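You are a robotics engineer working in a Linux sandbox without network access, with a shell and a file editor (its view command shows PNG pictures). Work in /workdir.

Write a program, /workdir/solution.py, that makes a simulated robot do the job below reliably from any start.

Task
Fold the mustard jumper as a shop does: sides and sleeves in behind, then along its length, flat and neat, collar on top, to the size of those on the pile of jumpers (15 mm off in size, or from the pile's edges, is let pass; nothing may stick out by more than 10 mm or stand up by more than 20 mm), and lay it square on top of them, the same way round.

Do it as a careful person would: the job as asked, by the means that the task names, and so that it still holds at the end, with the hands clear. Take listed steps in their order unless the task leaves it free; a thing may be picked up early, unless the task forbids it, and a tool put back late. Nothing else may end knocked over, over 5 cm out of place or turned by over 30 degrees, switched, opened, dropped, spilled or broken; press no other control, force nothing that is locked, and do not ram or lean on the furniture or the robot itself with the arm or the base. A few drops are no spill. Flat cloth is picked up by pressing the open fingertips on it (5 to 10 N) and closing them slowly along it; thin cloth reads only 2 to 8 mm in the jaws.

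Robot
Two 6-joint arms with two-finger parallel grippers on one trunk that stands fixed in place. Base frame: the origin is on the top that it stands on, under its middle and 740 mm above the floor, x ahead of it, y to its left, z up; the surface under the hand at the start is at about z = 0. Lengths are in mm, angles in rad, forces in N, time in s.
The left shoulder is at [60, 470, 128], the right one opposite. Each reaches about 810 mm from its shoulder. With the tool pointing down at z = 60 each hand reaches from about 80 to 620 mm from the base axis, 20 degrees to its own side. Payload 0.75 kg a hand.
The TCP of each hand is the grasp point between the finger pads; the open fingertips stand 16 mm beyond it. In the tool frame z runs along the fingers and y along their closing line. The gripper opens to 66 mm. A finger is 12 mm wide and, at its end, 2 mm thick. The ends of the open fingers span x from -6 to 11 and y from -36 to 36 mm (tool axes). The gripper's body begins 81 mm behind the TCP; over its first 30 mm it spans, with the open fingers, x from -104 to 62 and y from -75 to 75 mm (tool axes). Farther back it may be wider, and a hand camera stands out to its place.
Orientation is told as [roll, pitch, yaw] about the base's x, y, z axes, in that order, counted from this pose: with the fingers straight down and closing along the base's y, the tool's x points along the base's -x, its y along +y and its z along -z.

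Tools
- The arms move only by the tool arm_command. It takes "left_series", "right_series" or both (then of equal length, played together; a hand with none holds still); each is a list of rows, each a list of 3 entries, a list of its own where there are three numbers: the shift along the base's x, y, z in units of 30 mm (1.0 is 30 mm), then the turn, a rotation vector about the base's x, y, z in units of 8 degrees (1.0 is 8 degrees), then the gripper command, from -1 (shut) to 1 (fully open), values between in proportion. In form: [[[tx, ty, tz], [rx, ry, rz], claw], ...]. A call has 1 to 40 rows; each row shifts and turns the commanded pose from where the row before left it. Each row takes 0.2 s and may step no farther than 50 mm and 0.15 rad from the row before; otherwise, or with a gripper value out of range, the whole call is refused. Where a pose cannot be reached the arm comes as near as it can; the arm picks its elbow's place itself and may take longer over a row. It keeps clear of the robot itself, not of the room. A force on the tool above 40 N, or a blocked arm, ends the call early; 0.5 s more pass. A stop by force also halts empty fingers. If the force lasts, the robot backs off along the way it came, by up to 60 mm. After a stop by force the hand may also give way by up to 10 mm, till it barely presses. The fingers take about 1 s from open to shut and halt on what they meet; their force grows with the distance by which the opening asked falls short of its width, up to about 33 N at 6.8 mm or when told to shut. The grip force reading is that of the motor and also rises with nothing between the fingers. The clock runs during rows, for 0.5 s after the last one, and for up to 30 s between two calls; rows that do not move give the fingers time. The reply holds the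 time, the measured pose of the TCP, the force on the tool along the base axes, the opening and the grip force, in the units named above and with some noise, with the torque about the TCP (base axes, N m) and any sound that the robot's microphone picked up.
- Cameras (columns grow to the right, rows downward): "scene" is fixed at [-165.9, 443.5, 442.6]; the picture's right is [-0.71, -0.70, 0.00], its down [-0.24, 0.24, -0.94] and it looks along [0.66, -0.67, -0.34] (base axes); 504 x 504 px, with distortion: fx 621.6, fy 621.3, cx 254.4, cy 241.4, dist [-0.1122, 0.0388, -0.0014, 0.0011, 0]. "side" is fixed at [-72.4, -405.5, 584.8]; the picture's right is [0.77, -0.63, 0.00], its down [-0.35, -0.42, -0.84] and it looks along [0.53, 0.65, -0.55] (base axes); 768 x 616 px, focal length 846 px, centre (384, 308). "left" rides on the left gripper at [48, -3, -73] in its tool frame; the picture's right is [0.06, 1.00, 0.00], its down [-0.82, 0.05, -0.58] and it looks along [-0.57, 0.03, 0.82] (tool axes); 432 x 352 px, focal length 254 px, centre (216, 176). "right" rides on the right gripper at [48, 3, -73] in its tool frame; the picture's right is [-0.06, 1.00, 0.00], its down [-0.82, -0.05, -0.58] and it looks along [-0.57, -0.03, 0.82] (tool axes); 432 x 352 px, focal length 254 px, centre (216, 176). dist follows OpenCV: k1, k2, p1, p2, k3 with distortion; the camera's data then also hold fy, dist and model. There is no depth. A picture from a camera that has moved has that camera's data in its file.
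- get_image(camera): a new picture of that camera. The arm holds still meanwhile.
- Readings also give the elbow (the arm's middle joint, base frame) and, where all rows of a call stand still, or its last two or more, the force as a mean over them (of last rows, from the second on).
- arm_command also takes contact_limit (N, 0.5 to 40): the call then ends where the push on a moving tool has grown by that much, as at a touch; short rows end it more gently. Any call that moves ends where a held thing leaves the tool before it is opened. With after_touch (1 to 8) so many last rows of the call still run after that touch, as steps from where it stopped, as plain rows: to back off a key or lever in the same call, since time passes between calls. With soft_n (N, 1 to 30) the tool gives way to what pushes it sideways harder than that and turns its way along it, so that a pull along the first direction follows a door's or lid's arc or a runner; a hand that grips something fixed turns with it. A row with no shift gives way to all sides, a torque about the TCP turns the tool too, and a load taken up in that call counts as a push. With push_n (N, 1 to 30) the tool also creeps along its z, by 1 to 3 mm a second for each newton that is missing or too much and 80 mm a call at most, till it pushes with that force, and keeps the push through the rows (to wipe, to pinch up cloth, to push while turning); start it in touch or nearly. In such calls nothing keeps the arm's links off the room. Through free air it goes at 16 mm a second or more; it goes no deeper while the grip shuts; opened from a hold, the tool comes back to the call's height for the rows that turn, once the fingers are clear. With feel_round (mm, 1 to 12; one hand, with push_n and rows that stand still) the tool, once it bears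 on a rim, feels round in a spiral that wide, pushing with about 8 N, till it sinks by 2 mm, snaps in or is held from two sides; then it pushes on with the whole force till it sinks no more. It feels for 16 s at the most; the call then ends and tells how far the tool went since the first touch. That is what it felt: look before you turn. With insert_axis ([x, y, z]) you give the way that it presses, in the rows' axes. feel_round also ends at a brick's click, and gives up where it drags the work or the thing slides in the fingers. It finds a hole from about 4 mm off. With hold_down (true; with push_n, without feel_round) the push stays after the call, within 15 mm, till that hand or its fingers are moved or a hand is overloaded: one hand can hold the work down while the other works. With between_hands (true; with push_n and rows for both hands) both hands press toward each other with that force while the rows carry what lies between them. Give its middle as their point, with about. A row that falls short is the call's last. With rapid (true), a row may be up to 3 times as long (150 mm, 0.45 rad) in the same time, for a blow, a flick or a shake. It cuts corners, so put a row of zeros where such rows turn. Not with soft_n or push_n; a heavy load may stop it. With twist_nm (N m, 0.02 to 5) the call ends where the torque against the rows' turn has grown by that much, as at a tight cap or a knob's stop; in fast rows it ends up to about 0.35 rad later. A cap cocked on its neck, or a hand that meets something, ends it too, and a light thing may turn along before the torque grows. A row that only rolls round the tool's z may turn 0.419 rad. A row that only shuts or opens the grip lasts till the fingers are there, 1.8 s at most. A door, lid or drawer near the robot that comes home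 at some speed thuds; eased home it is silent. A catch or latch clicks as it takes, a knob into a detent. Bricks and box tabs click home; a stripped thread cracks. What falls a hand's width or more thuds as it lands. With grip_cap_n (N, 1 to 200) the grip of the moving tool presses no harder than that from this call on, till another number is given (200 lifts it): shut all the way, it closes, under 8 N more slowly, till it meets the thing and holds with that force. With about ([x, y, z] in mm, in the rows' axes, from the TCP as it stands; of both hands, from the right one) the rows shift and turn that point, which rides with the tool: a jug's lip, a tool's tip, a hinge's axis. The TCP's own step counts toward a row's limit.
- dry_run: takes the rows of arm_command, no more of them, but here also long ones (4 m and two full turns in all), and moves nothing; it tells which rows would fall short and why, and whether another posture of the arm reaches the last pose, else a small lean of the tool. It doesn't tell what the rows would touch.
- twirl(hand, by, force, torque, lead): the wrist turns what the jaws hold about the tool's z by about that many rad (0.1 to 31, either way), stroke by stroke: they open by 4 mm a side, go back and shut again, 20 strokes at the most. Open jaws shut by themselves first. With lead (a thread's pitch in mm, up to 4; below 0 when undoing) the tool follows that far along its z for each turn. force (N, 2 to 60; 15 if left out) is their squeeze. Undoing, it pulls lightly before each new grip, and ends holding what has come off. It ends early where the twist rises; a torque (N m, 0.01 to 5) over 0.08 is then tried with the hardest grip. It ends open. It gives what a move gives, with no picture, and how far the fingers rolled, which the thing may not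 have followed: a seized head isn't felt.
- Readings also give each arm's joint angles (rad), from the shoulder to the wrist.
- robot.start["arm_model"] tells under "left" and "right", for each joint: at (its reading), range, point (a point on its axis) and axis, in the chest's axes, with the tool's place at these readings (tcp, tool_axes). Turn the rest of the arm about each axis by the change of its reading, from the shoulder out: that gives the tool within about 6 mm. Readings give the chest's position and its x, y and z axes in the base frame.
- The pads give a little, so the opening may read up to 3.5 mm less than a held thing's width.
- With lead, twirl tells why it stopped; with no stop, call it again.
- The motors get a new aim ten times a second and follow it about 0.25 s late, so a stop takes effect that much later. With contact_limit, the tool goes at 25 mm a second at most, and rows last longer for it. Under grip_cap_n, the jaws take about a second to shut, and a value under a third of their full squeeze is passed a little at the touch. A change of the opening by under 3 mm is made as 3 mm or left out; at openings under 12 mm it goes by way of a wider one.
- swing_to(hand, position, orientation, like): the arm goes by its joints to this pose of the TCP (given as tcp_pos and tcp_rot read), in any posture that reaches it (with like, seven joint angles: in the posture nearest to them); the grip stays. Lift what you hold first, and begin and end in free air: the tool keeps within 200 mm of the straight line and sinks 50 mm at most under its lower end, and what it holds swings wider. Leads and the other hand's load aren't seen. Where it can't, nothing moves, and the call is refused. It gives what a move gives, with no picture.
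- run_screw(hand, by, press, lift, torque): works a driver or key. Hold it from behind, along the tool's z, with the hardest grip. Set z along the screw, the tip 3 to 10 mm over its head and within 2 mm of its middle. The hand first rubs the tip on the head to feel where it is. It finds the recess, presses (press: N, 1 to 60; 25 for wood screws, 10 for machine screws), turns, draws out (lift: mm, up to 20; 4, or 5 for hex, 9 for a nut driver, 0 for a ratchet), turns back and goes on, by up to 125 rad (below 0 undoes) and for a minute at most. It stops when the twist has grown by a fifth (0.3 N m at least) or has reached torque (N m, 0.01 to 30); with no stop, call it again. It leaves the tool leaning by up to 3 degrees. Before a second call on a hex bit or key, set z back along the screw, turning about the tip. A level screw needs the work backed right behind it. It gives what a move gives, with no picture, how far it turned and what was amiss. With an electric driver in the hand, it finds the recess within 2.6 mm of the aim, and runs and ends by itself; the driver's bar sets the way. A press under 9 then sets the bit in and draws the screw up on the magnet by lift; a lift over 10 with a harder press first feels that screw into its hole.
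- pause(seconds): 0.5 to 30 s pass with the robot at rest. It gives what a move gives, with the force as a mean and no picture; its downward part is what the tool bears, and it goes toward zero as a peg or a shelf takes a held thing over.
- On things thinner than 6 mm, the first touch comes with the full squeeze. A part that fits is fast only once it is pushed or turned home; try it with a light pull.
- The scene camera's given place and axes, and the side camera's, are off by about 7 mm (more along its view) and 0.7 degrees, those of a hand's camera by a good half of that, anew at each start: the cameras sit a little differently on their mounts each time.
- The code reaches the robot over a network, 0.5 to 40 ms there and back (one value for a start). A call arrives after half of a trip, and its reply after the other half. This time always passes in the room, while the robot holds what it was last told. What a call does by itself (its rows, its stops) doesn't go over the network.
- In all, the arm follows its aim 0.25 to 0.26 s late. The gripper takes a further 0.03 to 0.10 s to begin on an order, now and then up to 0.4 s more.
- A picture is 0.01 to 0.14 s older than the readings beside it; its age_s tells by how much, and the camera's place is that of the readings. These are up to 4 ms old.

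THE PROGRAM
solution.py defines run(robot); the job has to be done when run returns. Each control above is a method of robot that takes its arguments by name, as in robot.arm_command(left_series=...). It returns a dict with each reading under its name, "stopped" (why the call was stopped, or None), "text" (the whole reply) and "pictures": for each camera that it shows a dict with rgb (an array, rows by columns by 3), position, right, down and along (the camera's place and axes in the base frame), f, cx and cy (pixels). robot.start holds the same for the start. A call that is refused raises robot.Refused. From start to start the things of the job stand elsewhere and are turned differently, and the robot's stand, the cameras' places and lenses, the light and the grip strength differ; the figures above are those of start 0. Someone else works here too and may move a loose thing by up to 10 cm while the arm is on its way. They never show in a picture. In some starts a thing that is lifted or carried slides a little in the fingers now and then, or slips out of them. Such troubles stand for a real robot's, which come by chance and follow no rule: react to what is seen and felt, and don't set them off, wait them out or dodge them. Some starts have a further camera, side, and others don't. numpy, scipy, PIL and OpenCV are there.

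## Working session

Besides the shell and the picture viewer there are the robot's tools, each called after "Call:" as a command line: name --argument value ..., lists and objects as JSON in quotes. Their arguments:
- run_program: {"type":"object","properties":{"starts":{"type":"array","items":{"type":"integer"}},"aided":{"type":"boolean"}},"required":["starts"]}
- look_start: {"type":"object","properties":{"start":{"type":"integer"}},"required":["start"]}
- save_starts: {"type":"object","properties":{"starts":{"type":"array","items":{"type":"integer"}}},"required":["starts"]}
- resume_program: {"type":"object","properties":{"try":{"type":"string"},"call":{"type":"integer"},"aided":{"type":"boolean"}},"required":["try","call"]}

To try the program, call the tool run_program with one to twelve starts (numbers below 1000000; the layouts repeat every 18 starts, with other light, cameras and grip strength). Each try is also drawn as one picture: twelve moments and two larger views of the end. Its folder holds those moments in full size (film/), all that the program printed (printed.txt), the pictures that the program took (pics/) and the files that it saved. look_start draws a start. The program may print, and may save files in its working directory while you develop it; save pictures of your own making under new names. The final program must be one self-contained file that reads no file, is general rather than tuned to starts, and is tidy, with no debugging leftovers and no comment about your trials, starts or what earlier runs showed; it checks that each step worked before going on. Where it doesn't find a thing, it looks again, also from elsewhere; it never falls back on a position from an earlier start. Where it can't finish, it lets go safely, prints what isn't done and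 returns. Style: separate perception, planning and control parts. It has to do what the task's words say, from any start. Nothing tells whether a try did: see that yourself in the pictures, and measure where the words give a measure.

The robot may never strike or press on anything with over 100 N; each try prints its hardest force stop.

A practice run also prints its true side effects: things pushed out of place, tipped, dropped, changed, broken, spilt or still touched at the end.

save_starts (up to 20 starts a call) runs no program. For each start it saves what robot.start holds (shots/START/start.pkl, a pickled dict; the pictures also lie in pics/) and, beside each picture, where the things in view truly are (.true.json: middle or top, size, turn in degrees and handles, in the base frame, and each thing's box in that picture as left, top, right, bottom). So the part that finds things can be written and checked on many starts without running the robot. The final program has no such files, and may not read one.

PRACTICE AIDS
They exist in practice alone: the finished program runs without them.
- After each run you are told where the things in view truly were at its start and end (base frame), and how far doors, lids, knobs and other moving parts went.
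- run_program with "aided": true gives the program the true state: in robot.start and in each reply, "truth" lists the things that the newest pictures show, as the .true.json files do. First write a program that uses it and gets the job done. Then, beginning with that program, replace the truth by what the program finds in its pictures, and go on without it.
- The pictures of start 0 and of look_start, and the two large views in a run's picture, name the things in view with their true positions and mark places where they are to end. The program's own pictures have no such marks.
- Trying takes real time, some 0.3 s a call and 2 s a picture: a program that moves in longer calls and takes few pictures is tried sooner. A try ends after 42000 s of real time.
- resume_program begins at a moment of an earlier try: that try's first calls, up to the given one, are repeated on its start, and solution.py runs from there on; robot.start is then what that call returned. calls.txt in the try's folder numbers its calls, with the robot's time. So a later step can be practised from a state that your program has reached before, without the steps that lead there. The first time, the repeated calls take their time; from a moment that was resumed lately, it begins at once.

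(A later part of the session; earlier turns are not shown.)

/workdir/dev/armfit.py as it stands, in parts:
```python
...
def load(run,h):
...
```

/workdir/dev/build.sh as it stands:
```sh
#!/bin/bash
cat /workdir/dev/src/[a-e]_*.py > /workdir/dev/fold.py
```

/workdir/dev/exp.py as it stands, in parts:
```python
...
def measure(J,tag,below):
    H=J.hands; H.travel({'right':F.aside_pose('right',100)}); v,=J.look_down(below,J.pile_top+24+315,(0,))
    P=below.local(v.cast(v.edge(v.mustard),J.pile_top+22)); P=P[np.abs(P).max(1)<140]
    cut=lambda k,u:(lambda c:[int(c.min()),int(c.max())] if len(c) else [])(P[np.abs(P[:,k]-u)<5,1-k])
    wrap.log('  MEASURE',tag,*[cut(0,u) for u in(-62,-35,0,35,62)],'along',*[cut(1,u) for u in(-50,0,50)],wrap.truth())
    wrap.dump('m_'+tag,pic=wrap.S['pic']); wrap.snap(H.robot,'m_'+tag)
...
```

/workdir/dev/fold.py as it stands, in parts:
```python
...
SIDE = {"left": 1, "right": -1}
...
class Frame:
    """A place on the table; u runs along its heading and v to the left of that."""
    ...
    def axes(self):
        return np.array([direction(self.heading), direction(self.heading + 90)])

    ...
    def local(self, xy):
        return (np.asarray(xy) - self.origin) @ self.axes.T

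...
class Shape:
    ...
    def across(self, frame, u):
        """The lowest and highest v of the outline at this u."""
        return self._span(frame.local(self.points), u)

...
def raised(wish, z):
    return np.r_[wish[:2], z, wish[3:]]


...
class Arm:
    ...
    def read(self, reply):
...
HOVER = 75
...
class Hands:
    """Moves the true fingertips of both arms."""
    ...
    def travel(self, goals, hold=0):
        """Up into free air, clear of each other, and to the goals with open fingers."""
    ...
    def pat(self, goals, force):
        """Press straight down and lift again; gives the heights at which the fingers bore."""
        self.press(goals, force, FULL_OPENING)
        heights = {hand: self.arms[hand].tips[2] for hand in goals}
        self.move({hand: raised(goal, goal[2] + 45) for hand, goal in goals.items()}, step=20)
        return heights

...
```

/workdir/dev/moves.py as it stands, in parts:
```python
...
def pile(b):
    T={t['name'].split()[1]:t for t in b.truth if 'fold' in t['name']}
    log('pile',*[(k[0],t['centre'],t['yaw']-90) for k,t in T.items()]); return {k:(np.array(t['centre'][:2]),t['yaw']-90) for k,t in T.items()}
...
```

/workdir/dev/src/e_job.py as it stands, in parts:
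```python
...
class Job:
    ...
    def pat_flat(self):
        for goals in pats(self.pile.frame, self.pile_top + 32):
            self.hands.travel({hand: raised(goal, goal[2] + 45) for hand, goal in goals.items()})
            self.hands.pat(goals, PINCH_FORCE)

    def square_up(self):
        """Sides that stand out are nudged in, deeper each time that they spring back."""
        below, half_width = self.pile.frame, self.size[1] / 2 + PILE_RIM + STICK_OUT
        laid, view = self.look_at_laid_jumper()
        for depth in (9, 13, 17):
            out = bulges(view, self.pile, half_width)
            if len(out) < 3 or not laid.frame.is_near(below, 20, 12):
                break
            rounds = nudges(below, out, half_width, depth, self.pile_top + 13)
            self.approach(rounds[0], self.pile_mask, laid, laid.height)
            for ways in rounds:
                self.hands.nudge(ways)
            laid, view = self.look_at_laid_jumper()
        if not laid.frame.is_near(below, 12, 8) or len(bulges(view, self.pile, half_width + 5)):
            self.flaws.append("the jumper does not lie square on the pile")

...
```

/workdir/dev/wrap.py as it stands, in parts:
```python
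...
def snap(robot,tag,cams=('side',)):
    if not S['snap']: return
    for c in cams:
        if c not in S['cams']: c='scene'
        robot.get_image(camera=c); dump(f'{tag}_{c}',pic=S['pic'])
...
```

View /tmp/s.png

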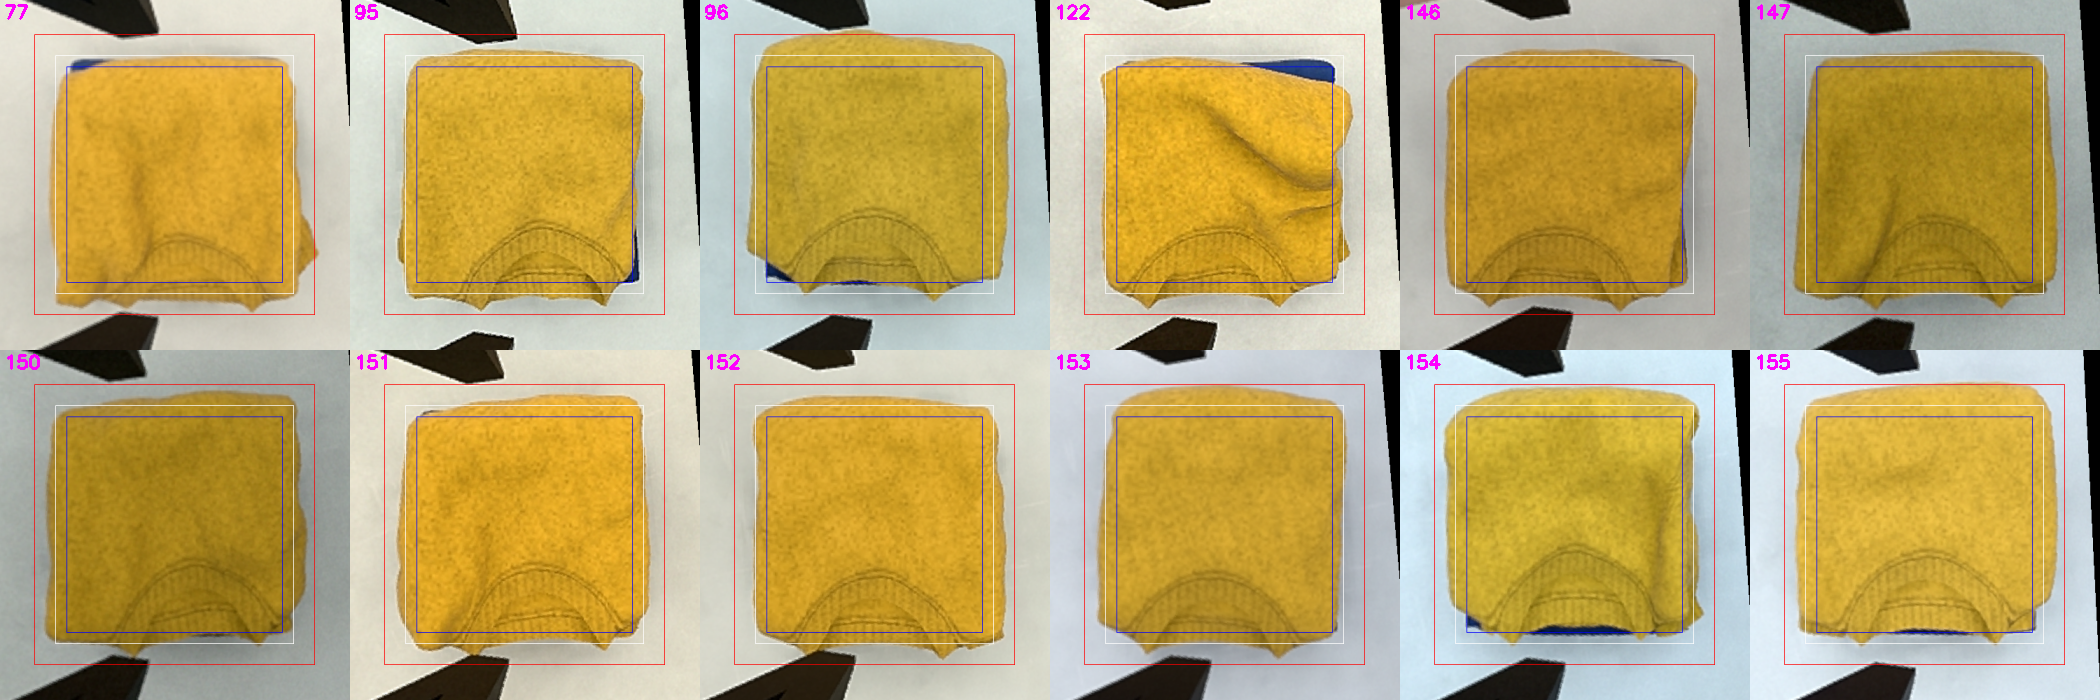

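```bash
cd /workdir/runs; for s in 122 146 147 150 151 152 153 154 155 77 95 96; do echo -n "$s "; sed -n '/== side2/,/== length/p' 038_start$s/log.txt | grep across | tail -1; done | cut -c1-170; sed -n '/== length/,/== square/p' 038_start122/log.txt | grep -v slid | cut -c1-170; cd ../dev; python3 sheet.py 038_start122,038_start77 'sleeveR_map@-1,side1_map@-1,side2_map@-1,length_map@-1,length_end*,turn_map,turn_end*,lay_end*,pat_end*,square_left@0,square_end*' 6 2000
```

```text
122   across [-84, 84] [-84, 83] [-82, 81] [-80, 80] [-75, 80] [-69, 76] along [-5, 368] [8, 367] [-3, 368]
146   across [-84, 84] [-84, 84] [-82, 83] [-82, 83] [-81, 79] [-76, 78] along [-7, 365] [6, 367] [-5, 365]
147   across [-88, 86] [-87, 86] [-84, 86] [-83, 84] [-82, 82] [-73, 80] along [-4, 366] [8, 367] [-4, 367]
150   across [-88, 87] [-88, 88] [-86, 85] [-86, 86] [-81, 82] [-77, 80] along [-5, 364] [8, 367] [-3, 366]
151   across [-82, 83] [-85, 84] [-83, 81] [-82, 82] [-78, 81] [-67, 80] along [-5, 368] [7, 367] [-4, 365]
152   across [-85, 83] [-85, 85] [-82, 84] [-82, 82] [-80, 79] [-76, 78] along [0, 373] [13, 367] [3, 371]
153   across [-87, 86] [-85, 85] [-82, 83] [-81, 81] [-79, 79] [-75, 75] along [-3, 367] [9, 367] [4, 365]
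154   across [-87, 86] [-88, 86] [-86, 85] [-83, 85] [-80, 82] [-73, 80] along [-2, 365] [7, 367] [-3, 367]
155   across [-87, 91] [-87, 91] [-86, 85] [-83, 84] [-80, 80] [-70, 78] along [-1, 371] [12, 367] [7, 367]
77   across [-86, 85] [-87, 87] [-86, 89] [-84, 84] [-80, 81] [-72, 78] along [3, 368] [9, 367] [1, 367]
95   across [-84, 80] [-83, 81] [-80, 83] [-81, 82] [-81, 80] [-77, 77] along [-2, 366] [8, 367] [-2, 368]
96   across [-85, 90] [-85, 91] [-83, 89] [-83, 82] [-79, 81] [-72, 79] along [-1, 372] [10, 367] [-1, 368]
== length call 165 t 205 real 2009
  press |l [496, 75, 5] e[2, -3, 18] F10 g32.5 |r [501, -27, 5] e[4, 6, 19] F13 g32.2
  hold |l [494, 72, 5] e[0, -6, 18] F10 g3.1
  hold |r [499, -24, 5] e[3, 9, 18] F11 g2.3
  hold |l [132, 77, 52] e[2, 0, 14] F2 g3.1 |r [131, -31, 43] e[2, 3, 6] F2 g2.3
  level |l [132, 76, 28] e[2, -1, 14] F2 g3.1 |r [129, -34, 29] e[0, 0, 7] F1 g2.3
  packet (207,14,-174.4) 182x167 h0  T:M neck[159, 14, 2] c[240, 18, 19] top57 b(394,413,5) r(390,405,6)
  across [-84, 85] [-88, 84] [-82, 57] along [-90, 92] [-91, 93] [-92, 91] [-91, 100] [-90, 46]
== turn call 188 t 232 real 2552
  press |l [246, 53, 19] e[0, -3, 16] F6 g65.7 |r [167, -27, 6] e[0, 2, 10] F7 g65.9
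  packet (277,-63,-98.1) 182x163 h0  T:M neck[271, -110, 2] c[283, -33, 17] top52 b(394,413,5) r(390,405,6)
  across [-82, 79] [-85, 88] [-75, 71] along [-88, 93] [-92, 91] [-96, 89] [-87, 95] [-86, 96]
  press |l [302, -12, 17] e[2, -3, 21] F9 g65.7 |r [254, -112, 7] e[1, 3, 13] F11 g65.9
  packet (289,-106,-51.6) 182x166 h0  T:M neck[316, -147, 2] c[269, -84, 16] top53 b(394,413,5) r(390,405,6)
  across [-83, 83] [-86, 85] [-79, 69] along [-88, 93] [-91, 91] [-96, 88] [-89, 98] [-89, 73]
  mismatch 0.017
  press |l [314, -55, 18] e[2, -2, 19] F7 g65.9 |r [264, -158, 9] e[0, 0, 10] F7 g65.9
  packet (289,-155,-8.8) 186x165 h0  T:M neck[336, -168, 1] c[258, -154, 16] top51 b(394,413,5) r(390,405,6) g(397,403,3)
  across [-85, 84] [-82, 84] [-76, 66] along [-88, 93] [-92, 92] [-96, 93] [-93, 100] [-91, 51]
== fetch call 245 t 289 real 4065
  top (393,415,4.2) 169x165 h68  T:M neck[336, -168, 1] c[258, -154, 16] top51 b(394,413,5) r(390,405,6) g(397,403,3)
  press |l [396, 414, 66] e[4, 0, 22] F27 g65.8
  top (350,166,-22.8) 170x165 h68  T:M neck[336, -168, 1] c[258, -154, 16] top51 b(351,165,-22) r(349,169,-21) g(353,161,-24)
== lay call 271 t 319 real 4111
  top (350,167,-22.8) 169x165 h68  T:M neck[336, -168, 1] c[258, -154, 16] top51 b(351,165,-22) r(349,169,-21) g(353,161,-24)
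  far 84.3 of 84.7
  far 82.8 of 84.7
  packet (288,-155,-8.9) 186x165 h0  T:M neck[336, -168, 1] c[258, -154, 16] top51 b(351,165,-22) r(349,169,-21) g(353,161,-24)
  across [-84, 84] [-82, 84] [-76, 66] along [-89, 93] [-92, 92] [-97, 93] [-93, 99] [-90, 52]
  press |l [219, -92, 14] e[1, -2, 21] F10 g45.5 |r [207, -192, 16] e[4, 5, 15] F14 g45.9
  hold |l [223, -92, 14] e[5, -2, 21] F12 g10.1
  hold |r [207, -190, 16] e[3, 7, 16] F12 g10.1
  hold |l [419, 196, 119] e[-1, -1, 7] F-1 g9.2 |r [381, 97, 114] e[-1, -1, 2] F1 g8.8
  level |l [422, 194, 105] e[2, -3, 11] F2 g9.2 |r [380, 98, 105] e[-2, 0, 3] F2 g8.7
== pat call 299 t 356 real 5311
  press |l [412, 200, 90] e[-1, 0, 15] F9 g66.0 |r [370, 99, 87] e[0, 1, -4] F9 g65.7
  press |l [362, 220, 89] e[0, -1, 18] F10 g66.0 |r [320, 123, 91] e[1, 3, 0] F10 g65.7
== square call 333 t 383 real 6255
```

View /tmp/s.png

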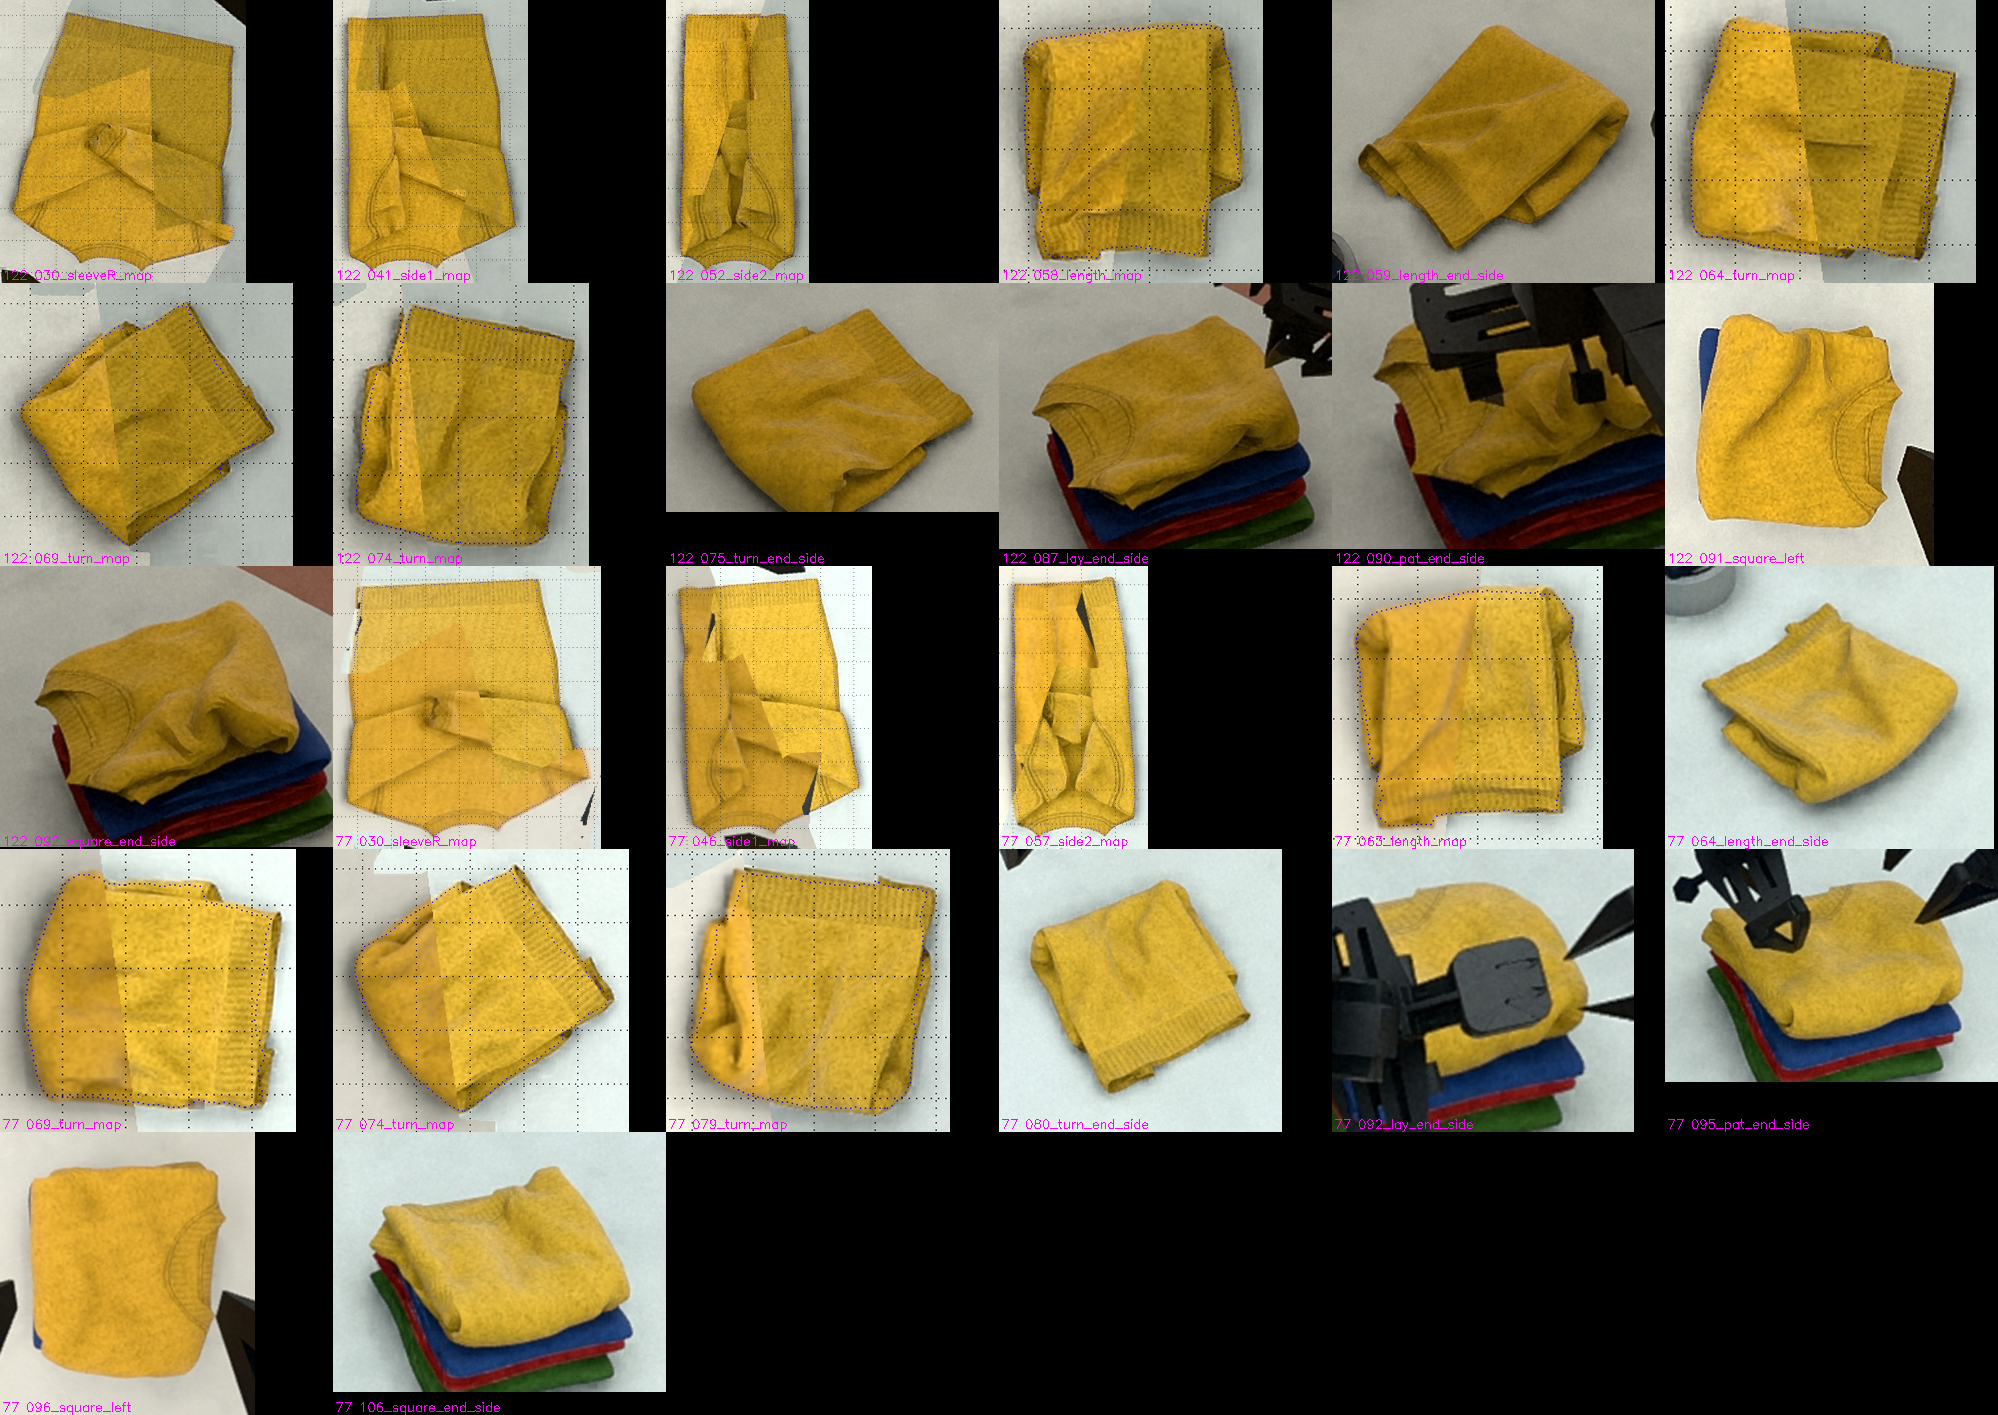

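```bash
cd /workdir/runs; python3 - <<'E'
import glob,re
for r in ('024','025','026','035','038'):
  o=[]
  for run in sorted(glob.glob(r+'_start*')):
    try: L=open(run+'/log.txt').read()
    except Exception: continue
    t={}
    for part in L.split('== ')[1:]:
        m=re.findall(r'\] top(\d+)',part)
        if m: t[part.split()[0]]=int(m[-1])
    if 'turn' in t: o.append(f"{run[9:]}:{t.get('side2')}/{t.get('length')}/{t.get('turn')}/{t.get('clear',77)-77}")
  print(r,' '.join(o))
E
```

```text
024 15:28/51/45/0 33:29/44/38/0 42:28/45/41/0 45:27/46/42/0 51:34/43/39/0 6:32/43/40/0 60:30/46/47/0 63:31/48/43/0 69:40/53/45/0 9:28/51/42/0
025 72:34/49/45/40 74:35/51/44/37 76:33/49/48/36 77:35/48/43/39 79:33/48/45/38 80:30/46/41/37 81:31/50/47/38 82:34/56/48/45 84:31/46/42/36 85:33/51/46/43 86:27/52/46/36 88:33/53/50/42
026 100:30/55/51/37 101:32/51/48/35 103:30/54/47/40 105:31/49/43/36 106:32/53/48/40 107:32/56/52/39 91:32/50/45/36 93:32/52/52/36 95:34/52/49/41 96:44/60/51/39 97:30/56/53/39 98:29/48/44/38
035 122:32/44/38/39 146:33/47/38/44 147:29/53/47/39 150:34/60/52/38 151:34/54/49/41 152:35/43/38/37 153:37/54/48/42 154:34/57/53/40 155:30/52/43/39 156:32/49/45/39 157:32/55/47/37 161:33/56/46/41
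038 122:30/57/51/57 146:31/52/47/41 147:31/57/49/40 150:33/57/53/37 151:33/58/49/39 152:30/54/47/36 153:31/54/49/37 154:36/50/46/45 155:27/52/47/37 77:35/55/49/40 95:33/57/50/40 96:31/62/55/40
```

```bash
cd /workdir/dev; python3 - <<'E'
import glob,pickle
for run in sorted(glob.glob('../runs/038_*')+glob.glob('../runs/035_*')):
    o=[]
    for f in sorted(glob.glob(run+'/*_lay_end*')+glob.glob(run+'/*_pat_pat*')+glob.glob(run+'/*_square_end*')):
        T=pickle.load(open(f,'rb'))['truth']; o+=[int(t['top_z']-77) for t in T if 'must' in t['name']]
    print(run[8:],o,end=' | ')
E
python3 sheet.py 038_start122 'length_end*,turn_end*,lay_left@-1,lay_right@-1,lay_end*,pat_pat*,square_end*' 4 2000
```

```text
035_start122 [43, 40, 39, 39] | 035_start146 [47, 44, 43, 43] | 035_start147 [42, 37, 38, 39] | 035_start150 [42, 40, 38, 38] | 035_start151 [44, 41, 41, 41] | 035_start152 [41, 39, 37, 37] | 035_start153 [48, 42, 41, 41] | 035_start154 [42, 41, 40, 40] | 035_start155 [43, 38, 38, 39] | 035_start156 [41, 39, 39, 39] | 035_start157 [41, 38, 37, 37] | 035_start161 [44, 42, 41, 41] | 038_start122 [48, 45, 57, 57] | 038_start146 [42, 42, 42, 42] | 038_start147 [42, 39, 38, 40] | 038_start150 [42, 38, 37, 38] | 038_start151 [41, 39, 38, 39] | 038_start152 [40, 37, 35, 36] | 038_start153 [42, 37, 37, 37] | 038_start154 [45, 42, 42, 46] | 038_start155 [42, 38, 37, 37] | 038_start77 [42, 42, 40, 40] | 038_start95 [43, 42, 40, 41] | 038_start96 [45, 41, 40, 40] | 
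```

View /tmp/s.png

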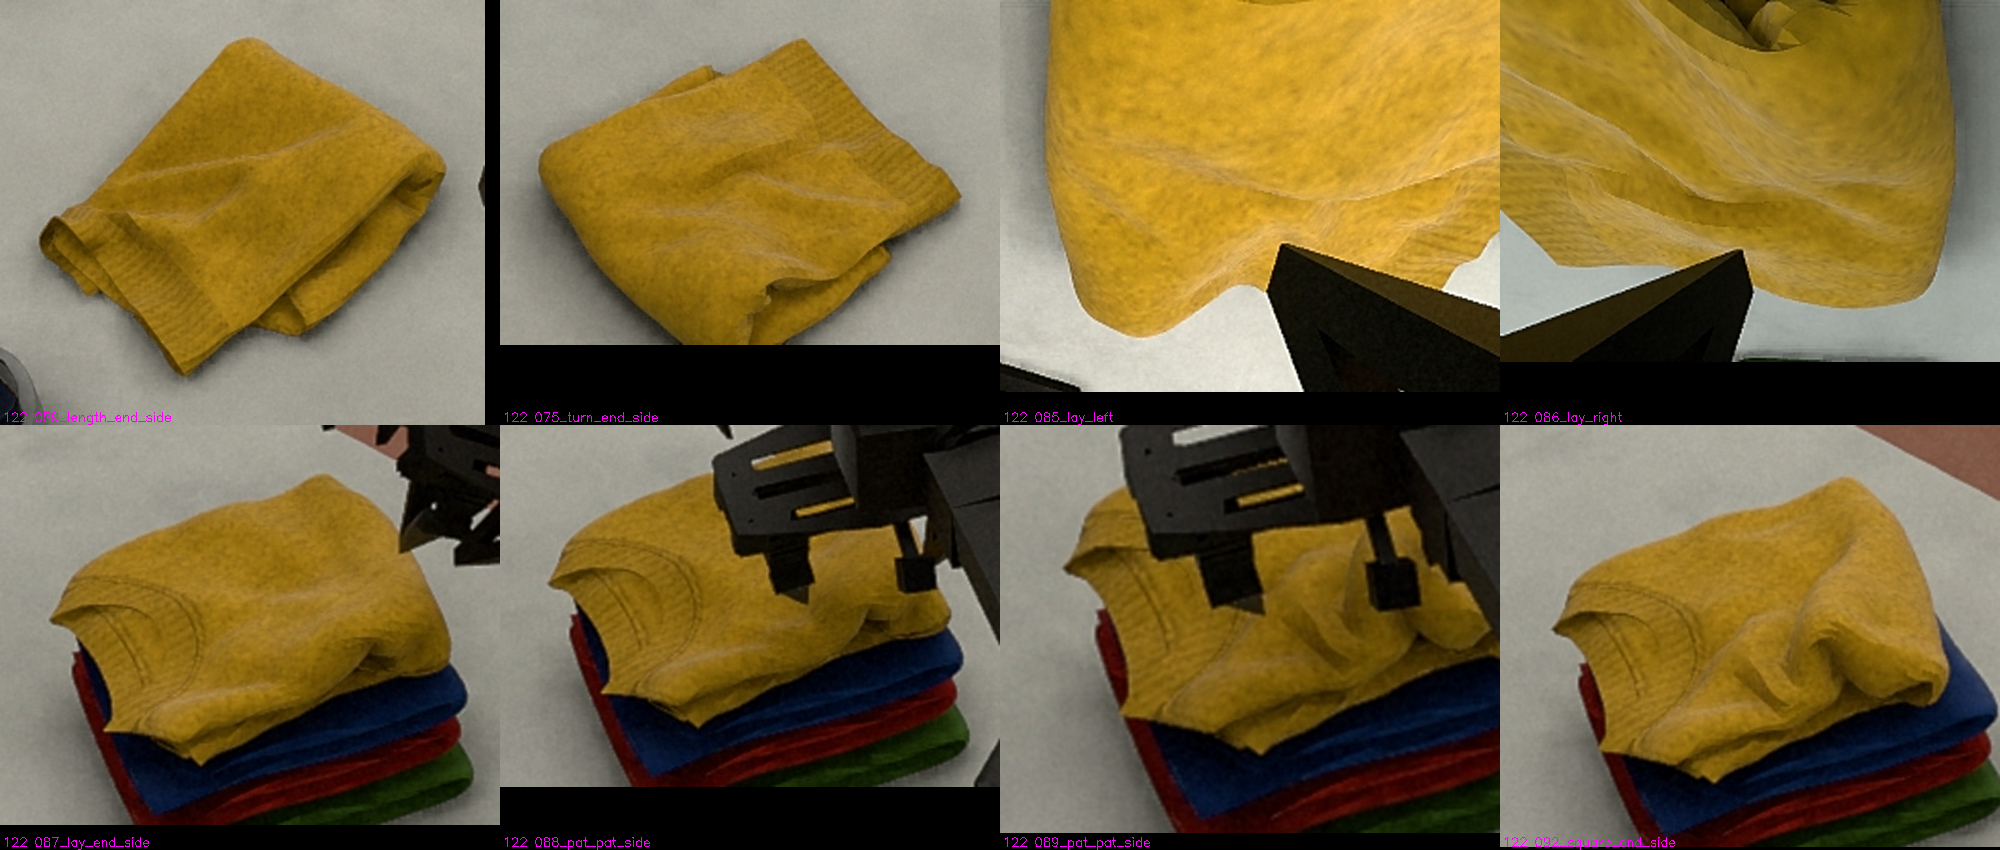

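View /workdir/runs/038_start122/film.png

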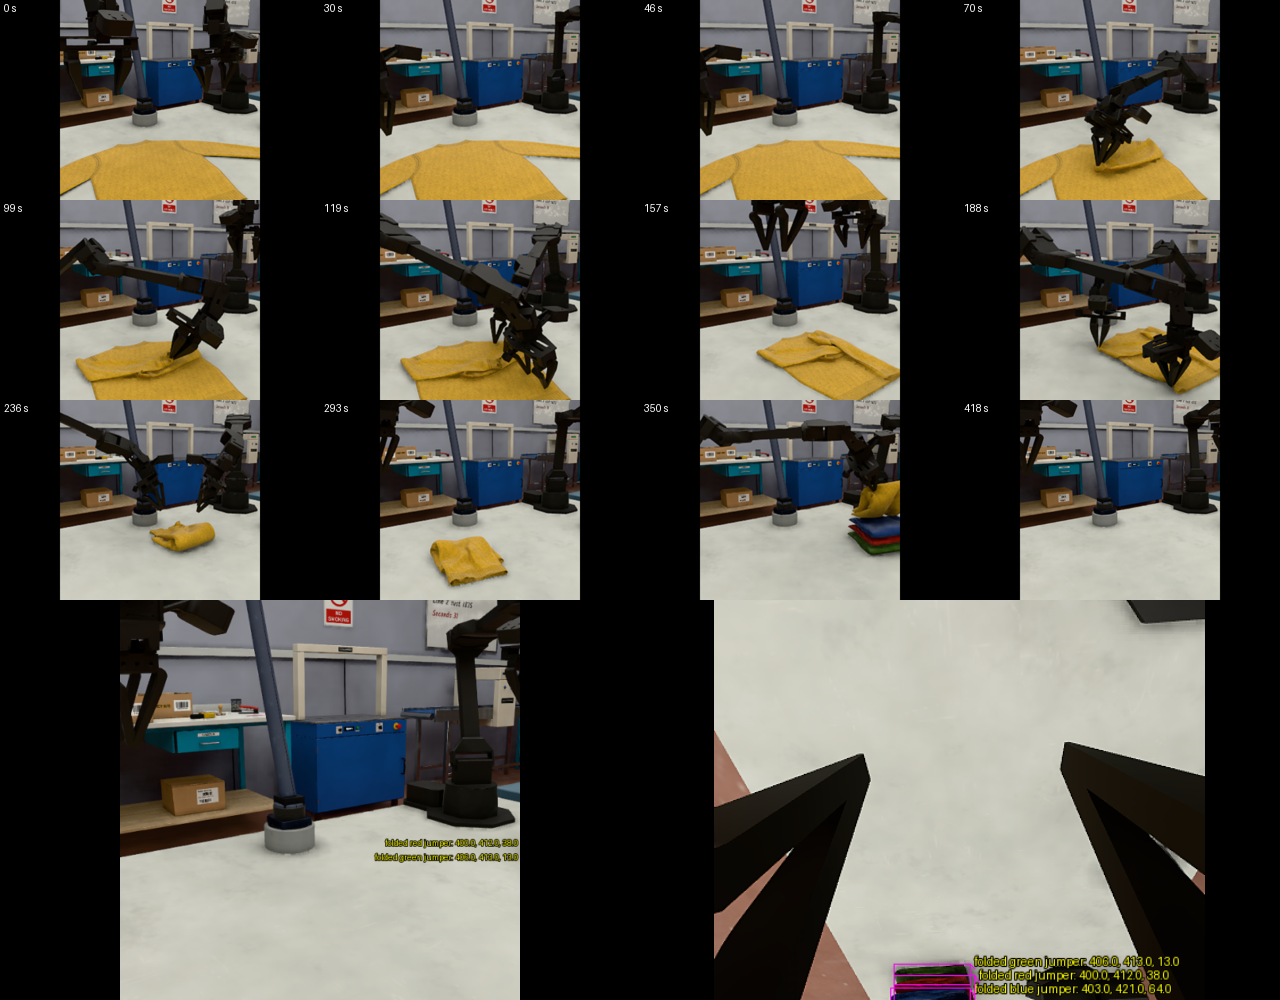

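```bash
cd /workdir/dev; cat widths2.py | head -30; cat > widths3.py <<'E'
import glob,re,pickle,numpy as np,fold as F
np.set_printoptions(linewidth=220,suppress=True,precision=1)
rows=[]
num=lambda s:np.array(re.findall(r'-?\d+\.?\d*',s),float)
for r in ('035','038','039','040','041'):
  for run in sorted(glob.glob(f'../runs/{r}_start*')):
    try: L=open(run+'/log.txt').read()
    except Exception: continue
    P={p.split()[0]:p for p in L.split('== ')[1:]}
    if 'side2' not in P or 'square' not in P: continue
    b=num(re.findall(r'bulges.*',P['square'])[0])[3:].reshape(-1,2); w=b[:,1]-b[:,0]
    s=num(re.findall(r'across(.*?)along',P['side2'])[-1]).reshape(-1,2); sw=s[:,1]-s[:,0]
    h=[num(x) for x in re.findall(r'\|[lr] (\[.*?g[\d.]+)',''.join(re.findall(r'(?:hold|level).*\n',P['lay'])))]
    pk=num(re.findall(r'packet (.*?) h',P['lay'])[-1]); f=F.Frame(*pk[:3]); pl=F.Frame(*num(re.findall(r'top \((.*?)\)',P['lay'])[-1]))
    pa=num(re.findall(r'across(.*?)along',P['lay'])[-1]).reshape(-1,2); pw=pa[:,1]-pa[:,0]
    a,b2=f.local(h[-6][:2]),f.local(h[-5][:2]); d=lambda i:np.linalg.norm(h[i][:3]-h[i+1][:3])
    top=[int(re.findall(r'\] top(\d+)',P[k])[-1]) for k in('side2','length','turn')]
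    rows.append([int(r),int(run.split('start')[-1]),int(run.split('start')[-1])%18,w[2],w[0],w[5],sw[1],sw[3],sw[5],*pw[:2],d(-6),d(-4)-d(-6),d(-2)-d(-6),h[-6][-1]+h[-5][-1],a[0]+b2[0]+pk[3],pl.heading,*top])
R=np.array(rows); names='run start lay w35 wmax wfold s80 s200 s345 pfold pmid gap0 dgap1 dgap2 g depth head t1 t2 t3'.split()
print(names); print(R[np.argsort(R[:,3])].round().astype(int))
print({n:round(np.corrcoef(R[:,3],R[:,i])[0,1],2) for i,n in enumerate(names)})
E
python3 widths3.py | sed 's/np.float64//g'
```

```text
import sys,glob,re,subprocess,pickle,numpy as np,fold as F
np.set_printoptions(linewidth=220,suppress=True,precision=2)
def view(f):
    d=pickle.load(open(f,'rb')); return F.View(d['raw'],pickle.loads(d['arm']))
rows=[]
for R in sys.argv[1:]:
    sc={l.split()[0]:[int(x) for x in re.findall(r'-?\d+',l.split('median')[1])[:8]] for l in subprocess.run(['python3','score.py',R],capture_output=True,text=True).stdout.split('\n') if 'median' in l}
    for run in sorted(glob.glob(f'/workdir/runs/{R}_start*')):
        n=run.split('start')[-1]; L=open(run+'/log.txt').read(); P={p.split()[0]:p for p in L.split('== ')[1:]}
        if n not in sc or 'SETBACK' in P['side1']+P['side2']: continue
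        J,_=pickle.load(open(run+'/ck_length.pk','rb')); J1,_=pickle.load(open(run+'/ck_side2.pk','rb')); J0,_=pickle.load(open(run+'/ck_side1.pk','rb')); f=J.frame; o=[]
        for step,j,z in(('sleeveR',J0,4),('side1',J1,6),('side2',J,10)):
            w=[]
            for h in F.HANDS:
                v=view(sorted(glob.glob(f'{run}/*_{step}_{h}.pkl'))[-1]); Q=j.frame.local(v.cast(v.edge(v.mustard),z))
                def e(s,a,b):
                    k=(Q[:,0]>a)&(Q[:,0]<b)&(s*Q[:,1]>40)&(abs(Q[:,1])<220); return np.median(Q[k,1]) if k.sum()>2 else np.nan
                w.append([e(1,a,b)-e(-1,a,b) for a,b in((50,110),(110,200),(280,350))])
            o.append(np.array(w))
        s=sc[n]; W=s[2]+s[3]
        sp=[]
        for k in('side1','side2'):
            ls=P[k].split('\n'); pr=[l for l in ls if l.startswith('  press')][-1]; lv=[l for l in ls if l.startswith('  level')][-1]
            g=lambda l:np.array([eval(x) for x in re.findall(r'\|. (\[.*?\])',l)])
            sp+=list(np.abs(g(pr)-g(lv))[:,1]) if len(g(pr))==2 else [np.nan]*2
        print(R,n,'size',np.round(J.size),*[np.nanmean(x,0).round() for x in o],'L-R',(o[2][0]-o[2][1]).round(),'spans',np.array(sp),'W',W)
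        rows.append([J.size[1],*np.concatenate([np.nanmean(x,0) for x in o]),*sp,W])
rows=np.array(rows); rows=rows[~np.isnan(rows).any(1)]; print(len(rows)); print(rows.mean(0)); print(rows.std(0)); print(np.corrcoef(rows.T)[-1])
['run', 'start', 'lay', 'w35', 'wmax', 'wfold', 's80', 's200', 's345', 'pfold', 'pmid', 'gap0', 'dgap1', 'dgap2', 'g', 'depth', 'head', 't1', 't2', 't3']
[[ 35 146   2 161 176 175 176 168 156 165 177  90   5  17  19  32 -14  33  47  38]
 [ 35 161  17 165 181 181 172 168 154 168 172 102   3   3  20  35 -23  33  56  46]
 [ 38 122  14 169 178 175 167 160 145 168 166  99   7   5  20  37 -23  30  57  51]
 [ 38 146   2 169 179 177 168 165 154 166 173 100   4   5  19  32 -12  31  52  47]
 [ 38 153   9 169 175 167 170 162 150 162 168 102   6   4  21  42 -12  31  54  49]
 [ 35 157  13 170 179 178 170 167 154 170 173  98   3   6  23  35 -21  32  55  47]
 [ 38  95   5 170 179 167 164 163 154 164 165 101   5   6  21  36 -22  33  57  50]
 [ 35 122  14 172 180 172 166 164 154 163 165 101   4   5  16  38 -22  32  44  38]
 [ 35 156  12 174 181 179 176 172 164 175 178 106   4   5  20  34 -15  32  49  45]
 [ 35 154  10 180 194 177 168 167 157 171 168  97   5   6  18  32 -12  34  57  53]
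 [ 35 152   8 182 188 178 181 176 164 175 182 106   1   2  18  33 -11  35  43  38]
 [ 35 155  11 182 188 185 178 170 160 177 167 103   7   7  21  41 -23  30  52  43]
 [ 38 155  11 182 185 180 178 167 148 175 160 100   5   7  22  41 -22  27  52  47]
 [ 38 152   8 183 183 177 170 164 154 169 172 100   5   4  23  32 -12  30  54  47]
 [ 38 151   7 186 187 171 169 164 147 171 167 102   5   6  17  40 -23  33  58  49]
 [ 38 154  10 187 194 180 174 168 153 171 171  98   5   7  20  36 -11  36  50  46]
 [ 35 150   6 188 191 178 170 170 159 172 173 100   5   5  21  35 -16  34  60  52]
 [ 38  96   6 189 192 186 176 165 151 177 167 104   5   6  20  36 -15  31  62  55]
 [ 35 153   9 191 197 176 171 171 159 176 165 106   4   3  19  31 -11  37  54  48]
 [ 38 150   6 192 193 180 176 172 157 176 166 105   0   1  21  41 -15  33  57  53]
 [ 35 147   3 193 197 179 171 164 159 166 163 101   4   3  17  33 -24  29  53  47]
 [ 35 151   7 194 194 180 177 175 160 177 181 108   3   3  19  34 -23  34  54  49]
 [ 38 147   3 194 194 172 173 167 153 170 161 103   3   4  18  35 -25  31  57  49]
 [ 38  77   5 197 202 176 174 168 150 178 172 111   5   2  15  33 -22  35  55  49]]
{'run': (0.14), 'start': (-0.12), 'lay': (-0.36), 'w35': (1.0), 'wmax': (0.92), 'wfold': (0.29), 's80': (0.34), 's200': (0.36), 's345': (0.14), 'pfold': (0.66), 'pmid': (-0.18), 'gap0': (0.59), 'dgap1': (-0.19), 'dgap2': (-0.5), 'g': (-0.29), 'depth': (-0.03), 'head': (-0.1), 't1': (0.2), 't2': (0.3), 't3': (0.39)}
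```

```bash
cd /workdir/dev; grep "== lay" ../runs/038_start147/log.txt ../runs/038_start77/log.txt; python3 - <<'E'
def sub(f,a,b):
    s=open(f).read(); assert s.count(a)==1,(f,a,s.count(a)); open(f,'w').write(s.replace(a,b))
sub('src/e_job.py','''            self.hands.travel({hand: raised(goal, goal[2] + 45) for hand, goal in goals.items()})
''','''            self.hands.travel({hand: raised(goal, goal[2] + HOVER) for hand, goal in goals.items()})
''')
sub('src/d_control.py','''        self.move({hand: raised(goal, goal[2] + 45) for hand, goal in goals.items()}, step=20)
''','''        self.move({hand: raised(goal, goal[2] + HOVER) for hand, goal in goals.items()}, step=20)
''')
sub('src/e_job.py','(9, 13, 17)','(9, 13)')
E
./build.sh; awk 'length>100' fold.py; cat > trans.py <<'E'
"""Variants of the transfer, taken one a run from queue.txt."""
import numpy as np, fold as F, wrap, exp
def run(robot,ck):
    q=open('/workdir/dev/queue.txt').read().strip().split('\n'); open('/workdir/dev/queue.txt','w').write('\n'.join(q[1:])+'\n'); V=eval('dict('+q[0]+')')
    for k,v in V.items():
        if k.isupper(): setattr(F,k,v)
    old=F.transfer
    def transfer(*a):
        c=old(*a); pile=a[2]; n=len(F.LIFT)+1
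        for h,s in F.SIDE.items():
            w=c.ways[h]; ramp=np.interp(range(len(w)),V.get('ramp',[0,3]),[0,1])
            w[:,:2]+=np.outer(ramp,s*V.get('gap',0)*pile.axes[1]); w[:,4]+=ramp*V.get('splay',0)+V.get('splay0',0); w[:,3]+=ramp*s*V.get('yaw',0)
        return c
    F.transfer=transfer
    mv=F.Hands.move
    def move(H,ways,step=45,**k):
        if step==25 and len(ways.get('left',()))>10:
            if V.get('watch'):
                for a,b in((0,3),(3,6),(6,8),(8,10),(10,11),(11,12),(12,99)):
                    mv(H,{h:w[a:b] for h,w in ways.items()},step=step,**k); wrap.snap(H.robot,'w',('side','scene'))
                return
            step=V.get('step',25)
        mv(H,ways,step=step,**k)
    F.Hands.move=move
    J=wrap.run(robot,ck=ck,until='square'); exp.measure(J,'v',J.pile.frame); wrap.log('VARIANT',q[0])
E
cat > queue.txt <<'E'
gap=0
gap=-5
step=48
splay=10
yaw=12
yaw=-12
watch=1
E
cat > ../solution.py <<'E'
import sys; sys.path.insert(0,'/workdir/dev')
import trans
def run(robot): trans.run(robot,'/workdir/runs/038_start147/ck_lay.pk')
E
```

```text
../runs/038_start147/log.txt:== lay call 275 t 328 real 4322
../runs/038_start77/log.txt:== lay call 281 t 329 real 4253
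```

Call:
resume_program --try "038_start147" --call 275 --aided true

```text
start 147: the program ran to its end; ended at 400 s after 61 calls; force stops 0; side effects: fj pile was pushed out of place; picture: runs/039_start147/film.png
truly, at the start (base frame, mm): mustard jumper middle [367.0, 0.0, 2.0], its own corners (two of the hem, then the upper outer ends) [[468.0, 353.0, 6.0], [468.0, -353.0, 6.0], [225.0, -164.0, 1.0], [225.0, 164.0, 1.0]], the middle of its top edge [184.0, 0.0, 2.0], 100% lying open; folded blue jumper middle [468.0, 532.0, 64.0], turned 91.0 degrees
truly, at the end (base frame, mm): mustard jumper middle [380.0, 163.0, 91.0], its own corners (two of the hem, then the upper outer ends) [[436.0, 165.0, 91.0], [411.0, 108.0, 95.0], [345.0, 275.0, 86.0], [319.0, 165.0, 82.0]], the middle of its top edge [279.0, 197.0, 83.0], 23% lying open; folded blue jumper middle [357.0, 171.0, 64.0], turned 66.0 degrees; folded red jumper middle [355.0, 174.0, 38.0], turned 67.0 degrees; folded green jumper middle [360.0, 167.0, 13.0], turned 65.0 degrees
```

Call:
resume_program --try "038_start147" --call 275 --aided true

```text
start 147: the program ran to its end; ended at 399 s after 62 calls; force stops 0; side effects: fj pile was pushed out of place; picture: runs/040_start147/film.png
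truly, at the start (base frame, mm): mustard jumper middle [367.0, 0.0, 2.0], its own corners (two of the hem, then the upper outer ends) [[468.0, 353.0, 6.0], [468.0, -353.0, 6.0], [225.0, -164.0, 1.0], [225.0, 164.0, 1.0]], the middle of its top edge [184.0, 0.0, 2.0], 100% lying open; folded blue jumper middle [468.0, 532.0, 64.0], turned 91.0 degrees
truly, at the end (base frame, mm): mustard jumper middle [377.0, 163.0, 92.0], its own corners (two of the hem, then the upper outer ends) [[429.0, 164.0, 92.0], [410.0, 111.0, 96.0], [337.0, 276.0, 78.0], [314.0, 169.0, 89.0]], the middle of its top edge [276.0, 198.0, 84.0], 23% lying open; folded blue jumper middle [357.0, 171.0, 64.0], turned 66.0 degrees; folded red jumper middle [355.0, 174.0, 38.0], turned 67.0 degrees; folded green jumper middle [360.0, 167.0, 13.0], turned 65.0 degrees
```

```bash
cd /workdir; cat dev/queue.txt | head -2; grep -hE "MEASURE|VARIANT|SETBACK|Error" runs/0{39,4?}_start147/log.txt runs/0{39,4?}_start147/printed.txt | cut -c1-200
```

```text
step=48
splay=10
  MEASURE v [-88, 100] [-89, 102] [-89, 103] [-86, 95] [-86, 87] along [-86, 92] [-80, 91] [-85, 87]  T:M neck[279, 197, 83] c[380, 163, 91] top114 b(357,171,-24) r(355,174,-23) g(360,167,-25)
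VARIANT gap=0
  MEASURE v [-88, 95] [-88, 99] [-88, 99] [-85, 90] [-83, 83] along [-88, 90] [-82, 88] [-86, 83]  T:M neck[276, 198, 84] c[377, 163, 92] top117 b(357,171,-24) r(355,174,-23) g(360,167,-25)
VARIANT gap=-5
```

Call:
resume_program --try "038_start147" --call 275 --aided true

```text
start 147: the program ran to its end; ended at 397 s after 61 calls; force stops 0; side effects: fj pile was pushed out of place; picture: runs/041_start147/film.png
truly, at the start (base frame, mm): mustard jumper middle [367.0, 0.0, 2.0], its own corners (two of the hem, then the upper outer ends) [[468.0, 353.0, 6.0], [468.0, -353.0, 6.0], [225.0, -164.0, 1.0], [225.0, 164.0, 1.0]], the middle of its top edge [184.0, 0.0, 2.0], 100% lying open; folded blue jumper middle [468.0, 532.0, 64.0], turned 91.0 degrees
truly, at the end (base frame, mm): mustard jumper middle [374.0, 162.0, 91.0], its own corners (two of the hem, then the upper outer ends) [[429.0, 165.0, 91.0], [407.0, 107.0, 97.0], [335.0, 281.0, 69.0], [315.0, 165.0, 82.0]], the middle of its top edge [272.0, 194.0, 81.0], 23% lying open; folded blue jumper middle [357.0, 171.0, 64.0], turned 66.0 degrees; folded red jumper middle [355.0, 174.0, 38.0], turned 67.0 degrees; folded green jumper middle [360.0, 167.0, 13.0], turned 65.0 degrees
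```

Call:
resume_program --try "038_start147" --call 275 --aided true

```text
start 147: the program ran to its end; ended at 403 s after 61 calls; force stops 0; side effects: fj pile was pushed out of place; picture: runs/042_start147/film.png
truly, at the start (base frame, mm): mustard jumper middle [367.0, 0.0, 2.0], its own corners (two of the hem, then the upper outer ends) [[468.0, 353.0, 6.0], [468.0, -353.0, 6.0], [225.0, -164.0, 1.0], [225.0, 164.0, 1.0]], the middle of its top edge [184.0, 0.0, 2.0], 100% lying open; folded blue jumper middle [468.0, 532.0, 64.0], turned 91.0 degrees
truly, at the end (base frame, mm): mustard jumper middle [374.0, 165.0, 92.0], its own corners (two of the hem, then the upper outer ends) [[431.0, 165.0, 93.0], [402.0, 111.0, 98.0], [336.0, 279.0, 77.0], [304.0, 168.0, 82.0]], the middle of its top edge [272.0, 202.0, 79.0], 23% lying open; folded blue jumper middle [357.0, 171.0, 64.0], turned 66.0 degrees; folded red jumper middle [355.0, 174.0, 38.0], turned 67.0 degrees; folded green jumper middle [360.0, 167.0, 13.0], turned 65.0 degrees
```

Call:
resume_program --try "038_start147" --call 275 --aided true

```text
start 147: the program ran to its end; ended at 402 s after 59 calls; force stops 0; side effects: fj pile was pushed out of place; picture: runs/043_start147/film.png
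truly, at the start (base frame, mm): mustard jumper middle [367.0, 0.0, 2.0], its own corners (two of the hem, then the upper outer ends) [[468.0, 353.0, 6.0], [468.0, -353.0, 6.0], [225.0, -164.0, 1.0], [225.0, 164.0, 1.0]], the middle of its top edge [184.0, 0.0, 2.0], 100% lying open; folded blue jumper middle [468.0, 532.0, 64.0], turned 91.0 degrees
truly, at the end (base frame, mm): mustard jumper middle [371.0, 164.0, 92.0], its own corners (two of the hem, then the upper outer ends) [[428.0, 164.0, 93.0], [400.0, 112.0, 95.0], [341.0, 279.0, 78.0], [294.0, 164.0, 83.0]], the middle of its top edge [271.0, 201.0, 78.0], 23% lying open; folded blue jumper middle [357.0, 171.0, 64.0], turned 66.0 degrees; folded red jumper middle [355.0, 174.0, 38.0], turned 67.0 degrees; folded green jumper middle [360.0, 167.0, 13.0], turned 65.0 degrees
```

Call:
resume_program --try "038_start147" --call 275 --aided true

```text
start 147: the program ran to its end; ended at 400 s after 61 calls; force stops 0; side effects: fj pile was pushed out of place; picture: runs/044_start147/film.png
truly, at the start (base frame, mm): mustard jumper middle [367.0, 0.0, 2.0], its own corners (two of the hem, then the upper outer ends) [[468.0, 353.0, 6.0], [468.0, -353.0, 6.0], [225.0, -164.0, 1.0], [225.0, 164.0, 1.0]], the middle of its top edge [184.0, 0.0, 2.0], 100% lying open; folded blue jumper middle [468.0, 532.0, 64.0], turned 91.0 degrees
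truly, at the end (base frame, mm): mustard jumper middle [377.0, 162.0, 91.0], its own corners (two of the hem, then the upper outer ends) [[432.0, 165.0, 91.0], [405.0, 110.0, 95.0], [342.0, 272.0, 90.0], [310.0, 166.0, 82.0]], the middle of its top edge [277.0, 199.0, 82.0], 23% lying open; folded blue jumper middle [357.0, 171.0, 64.0], turned 66.0 degrees; folded red jumper middle [355.0, 174.0, 38.0], turned 67.0 degrees; folded green jumper middle [360.0, 167.0, 13.0], turned 65.0 degrees
```

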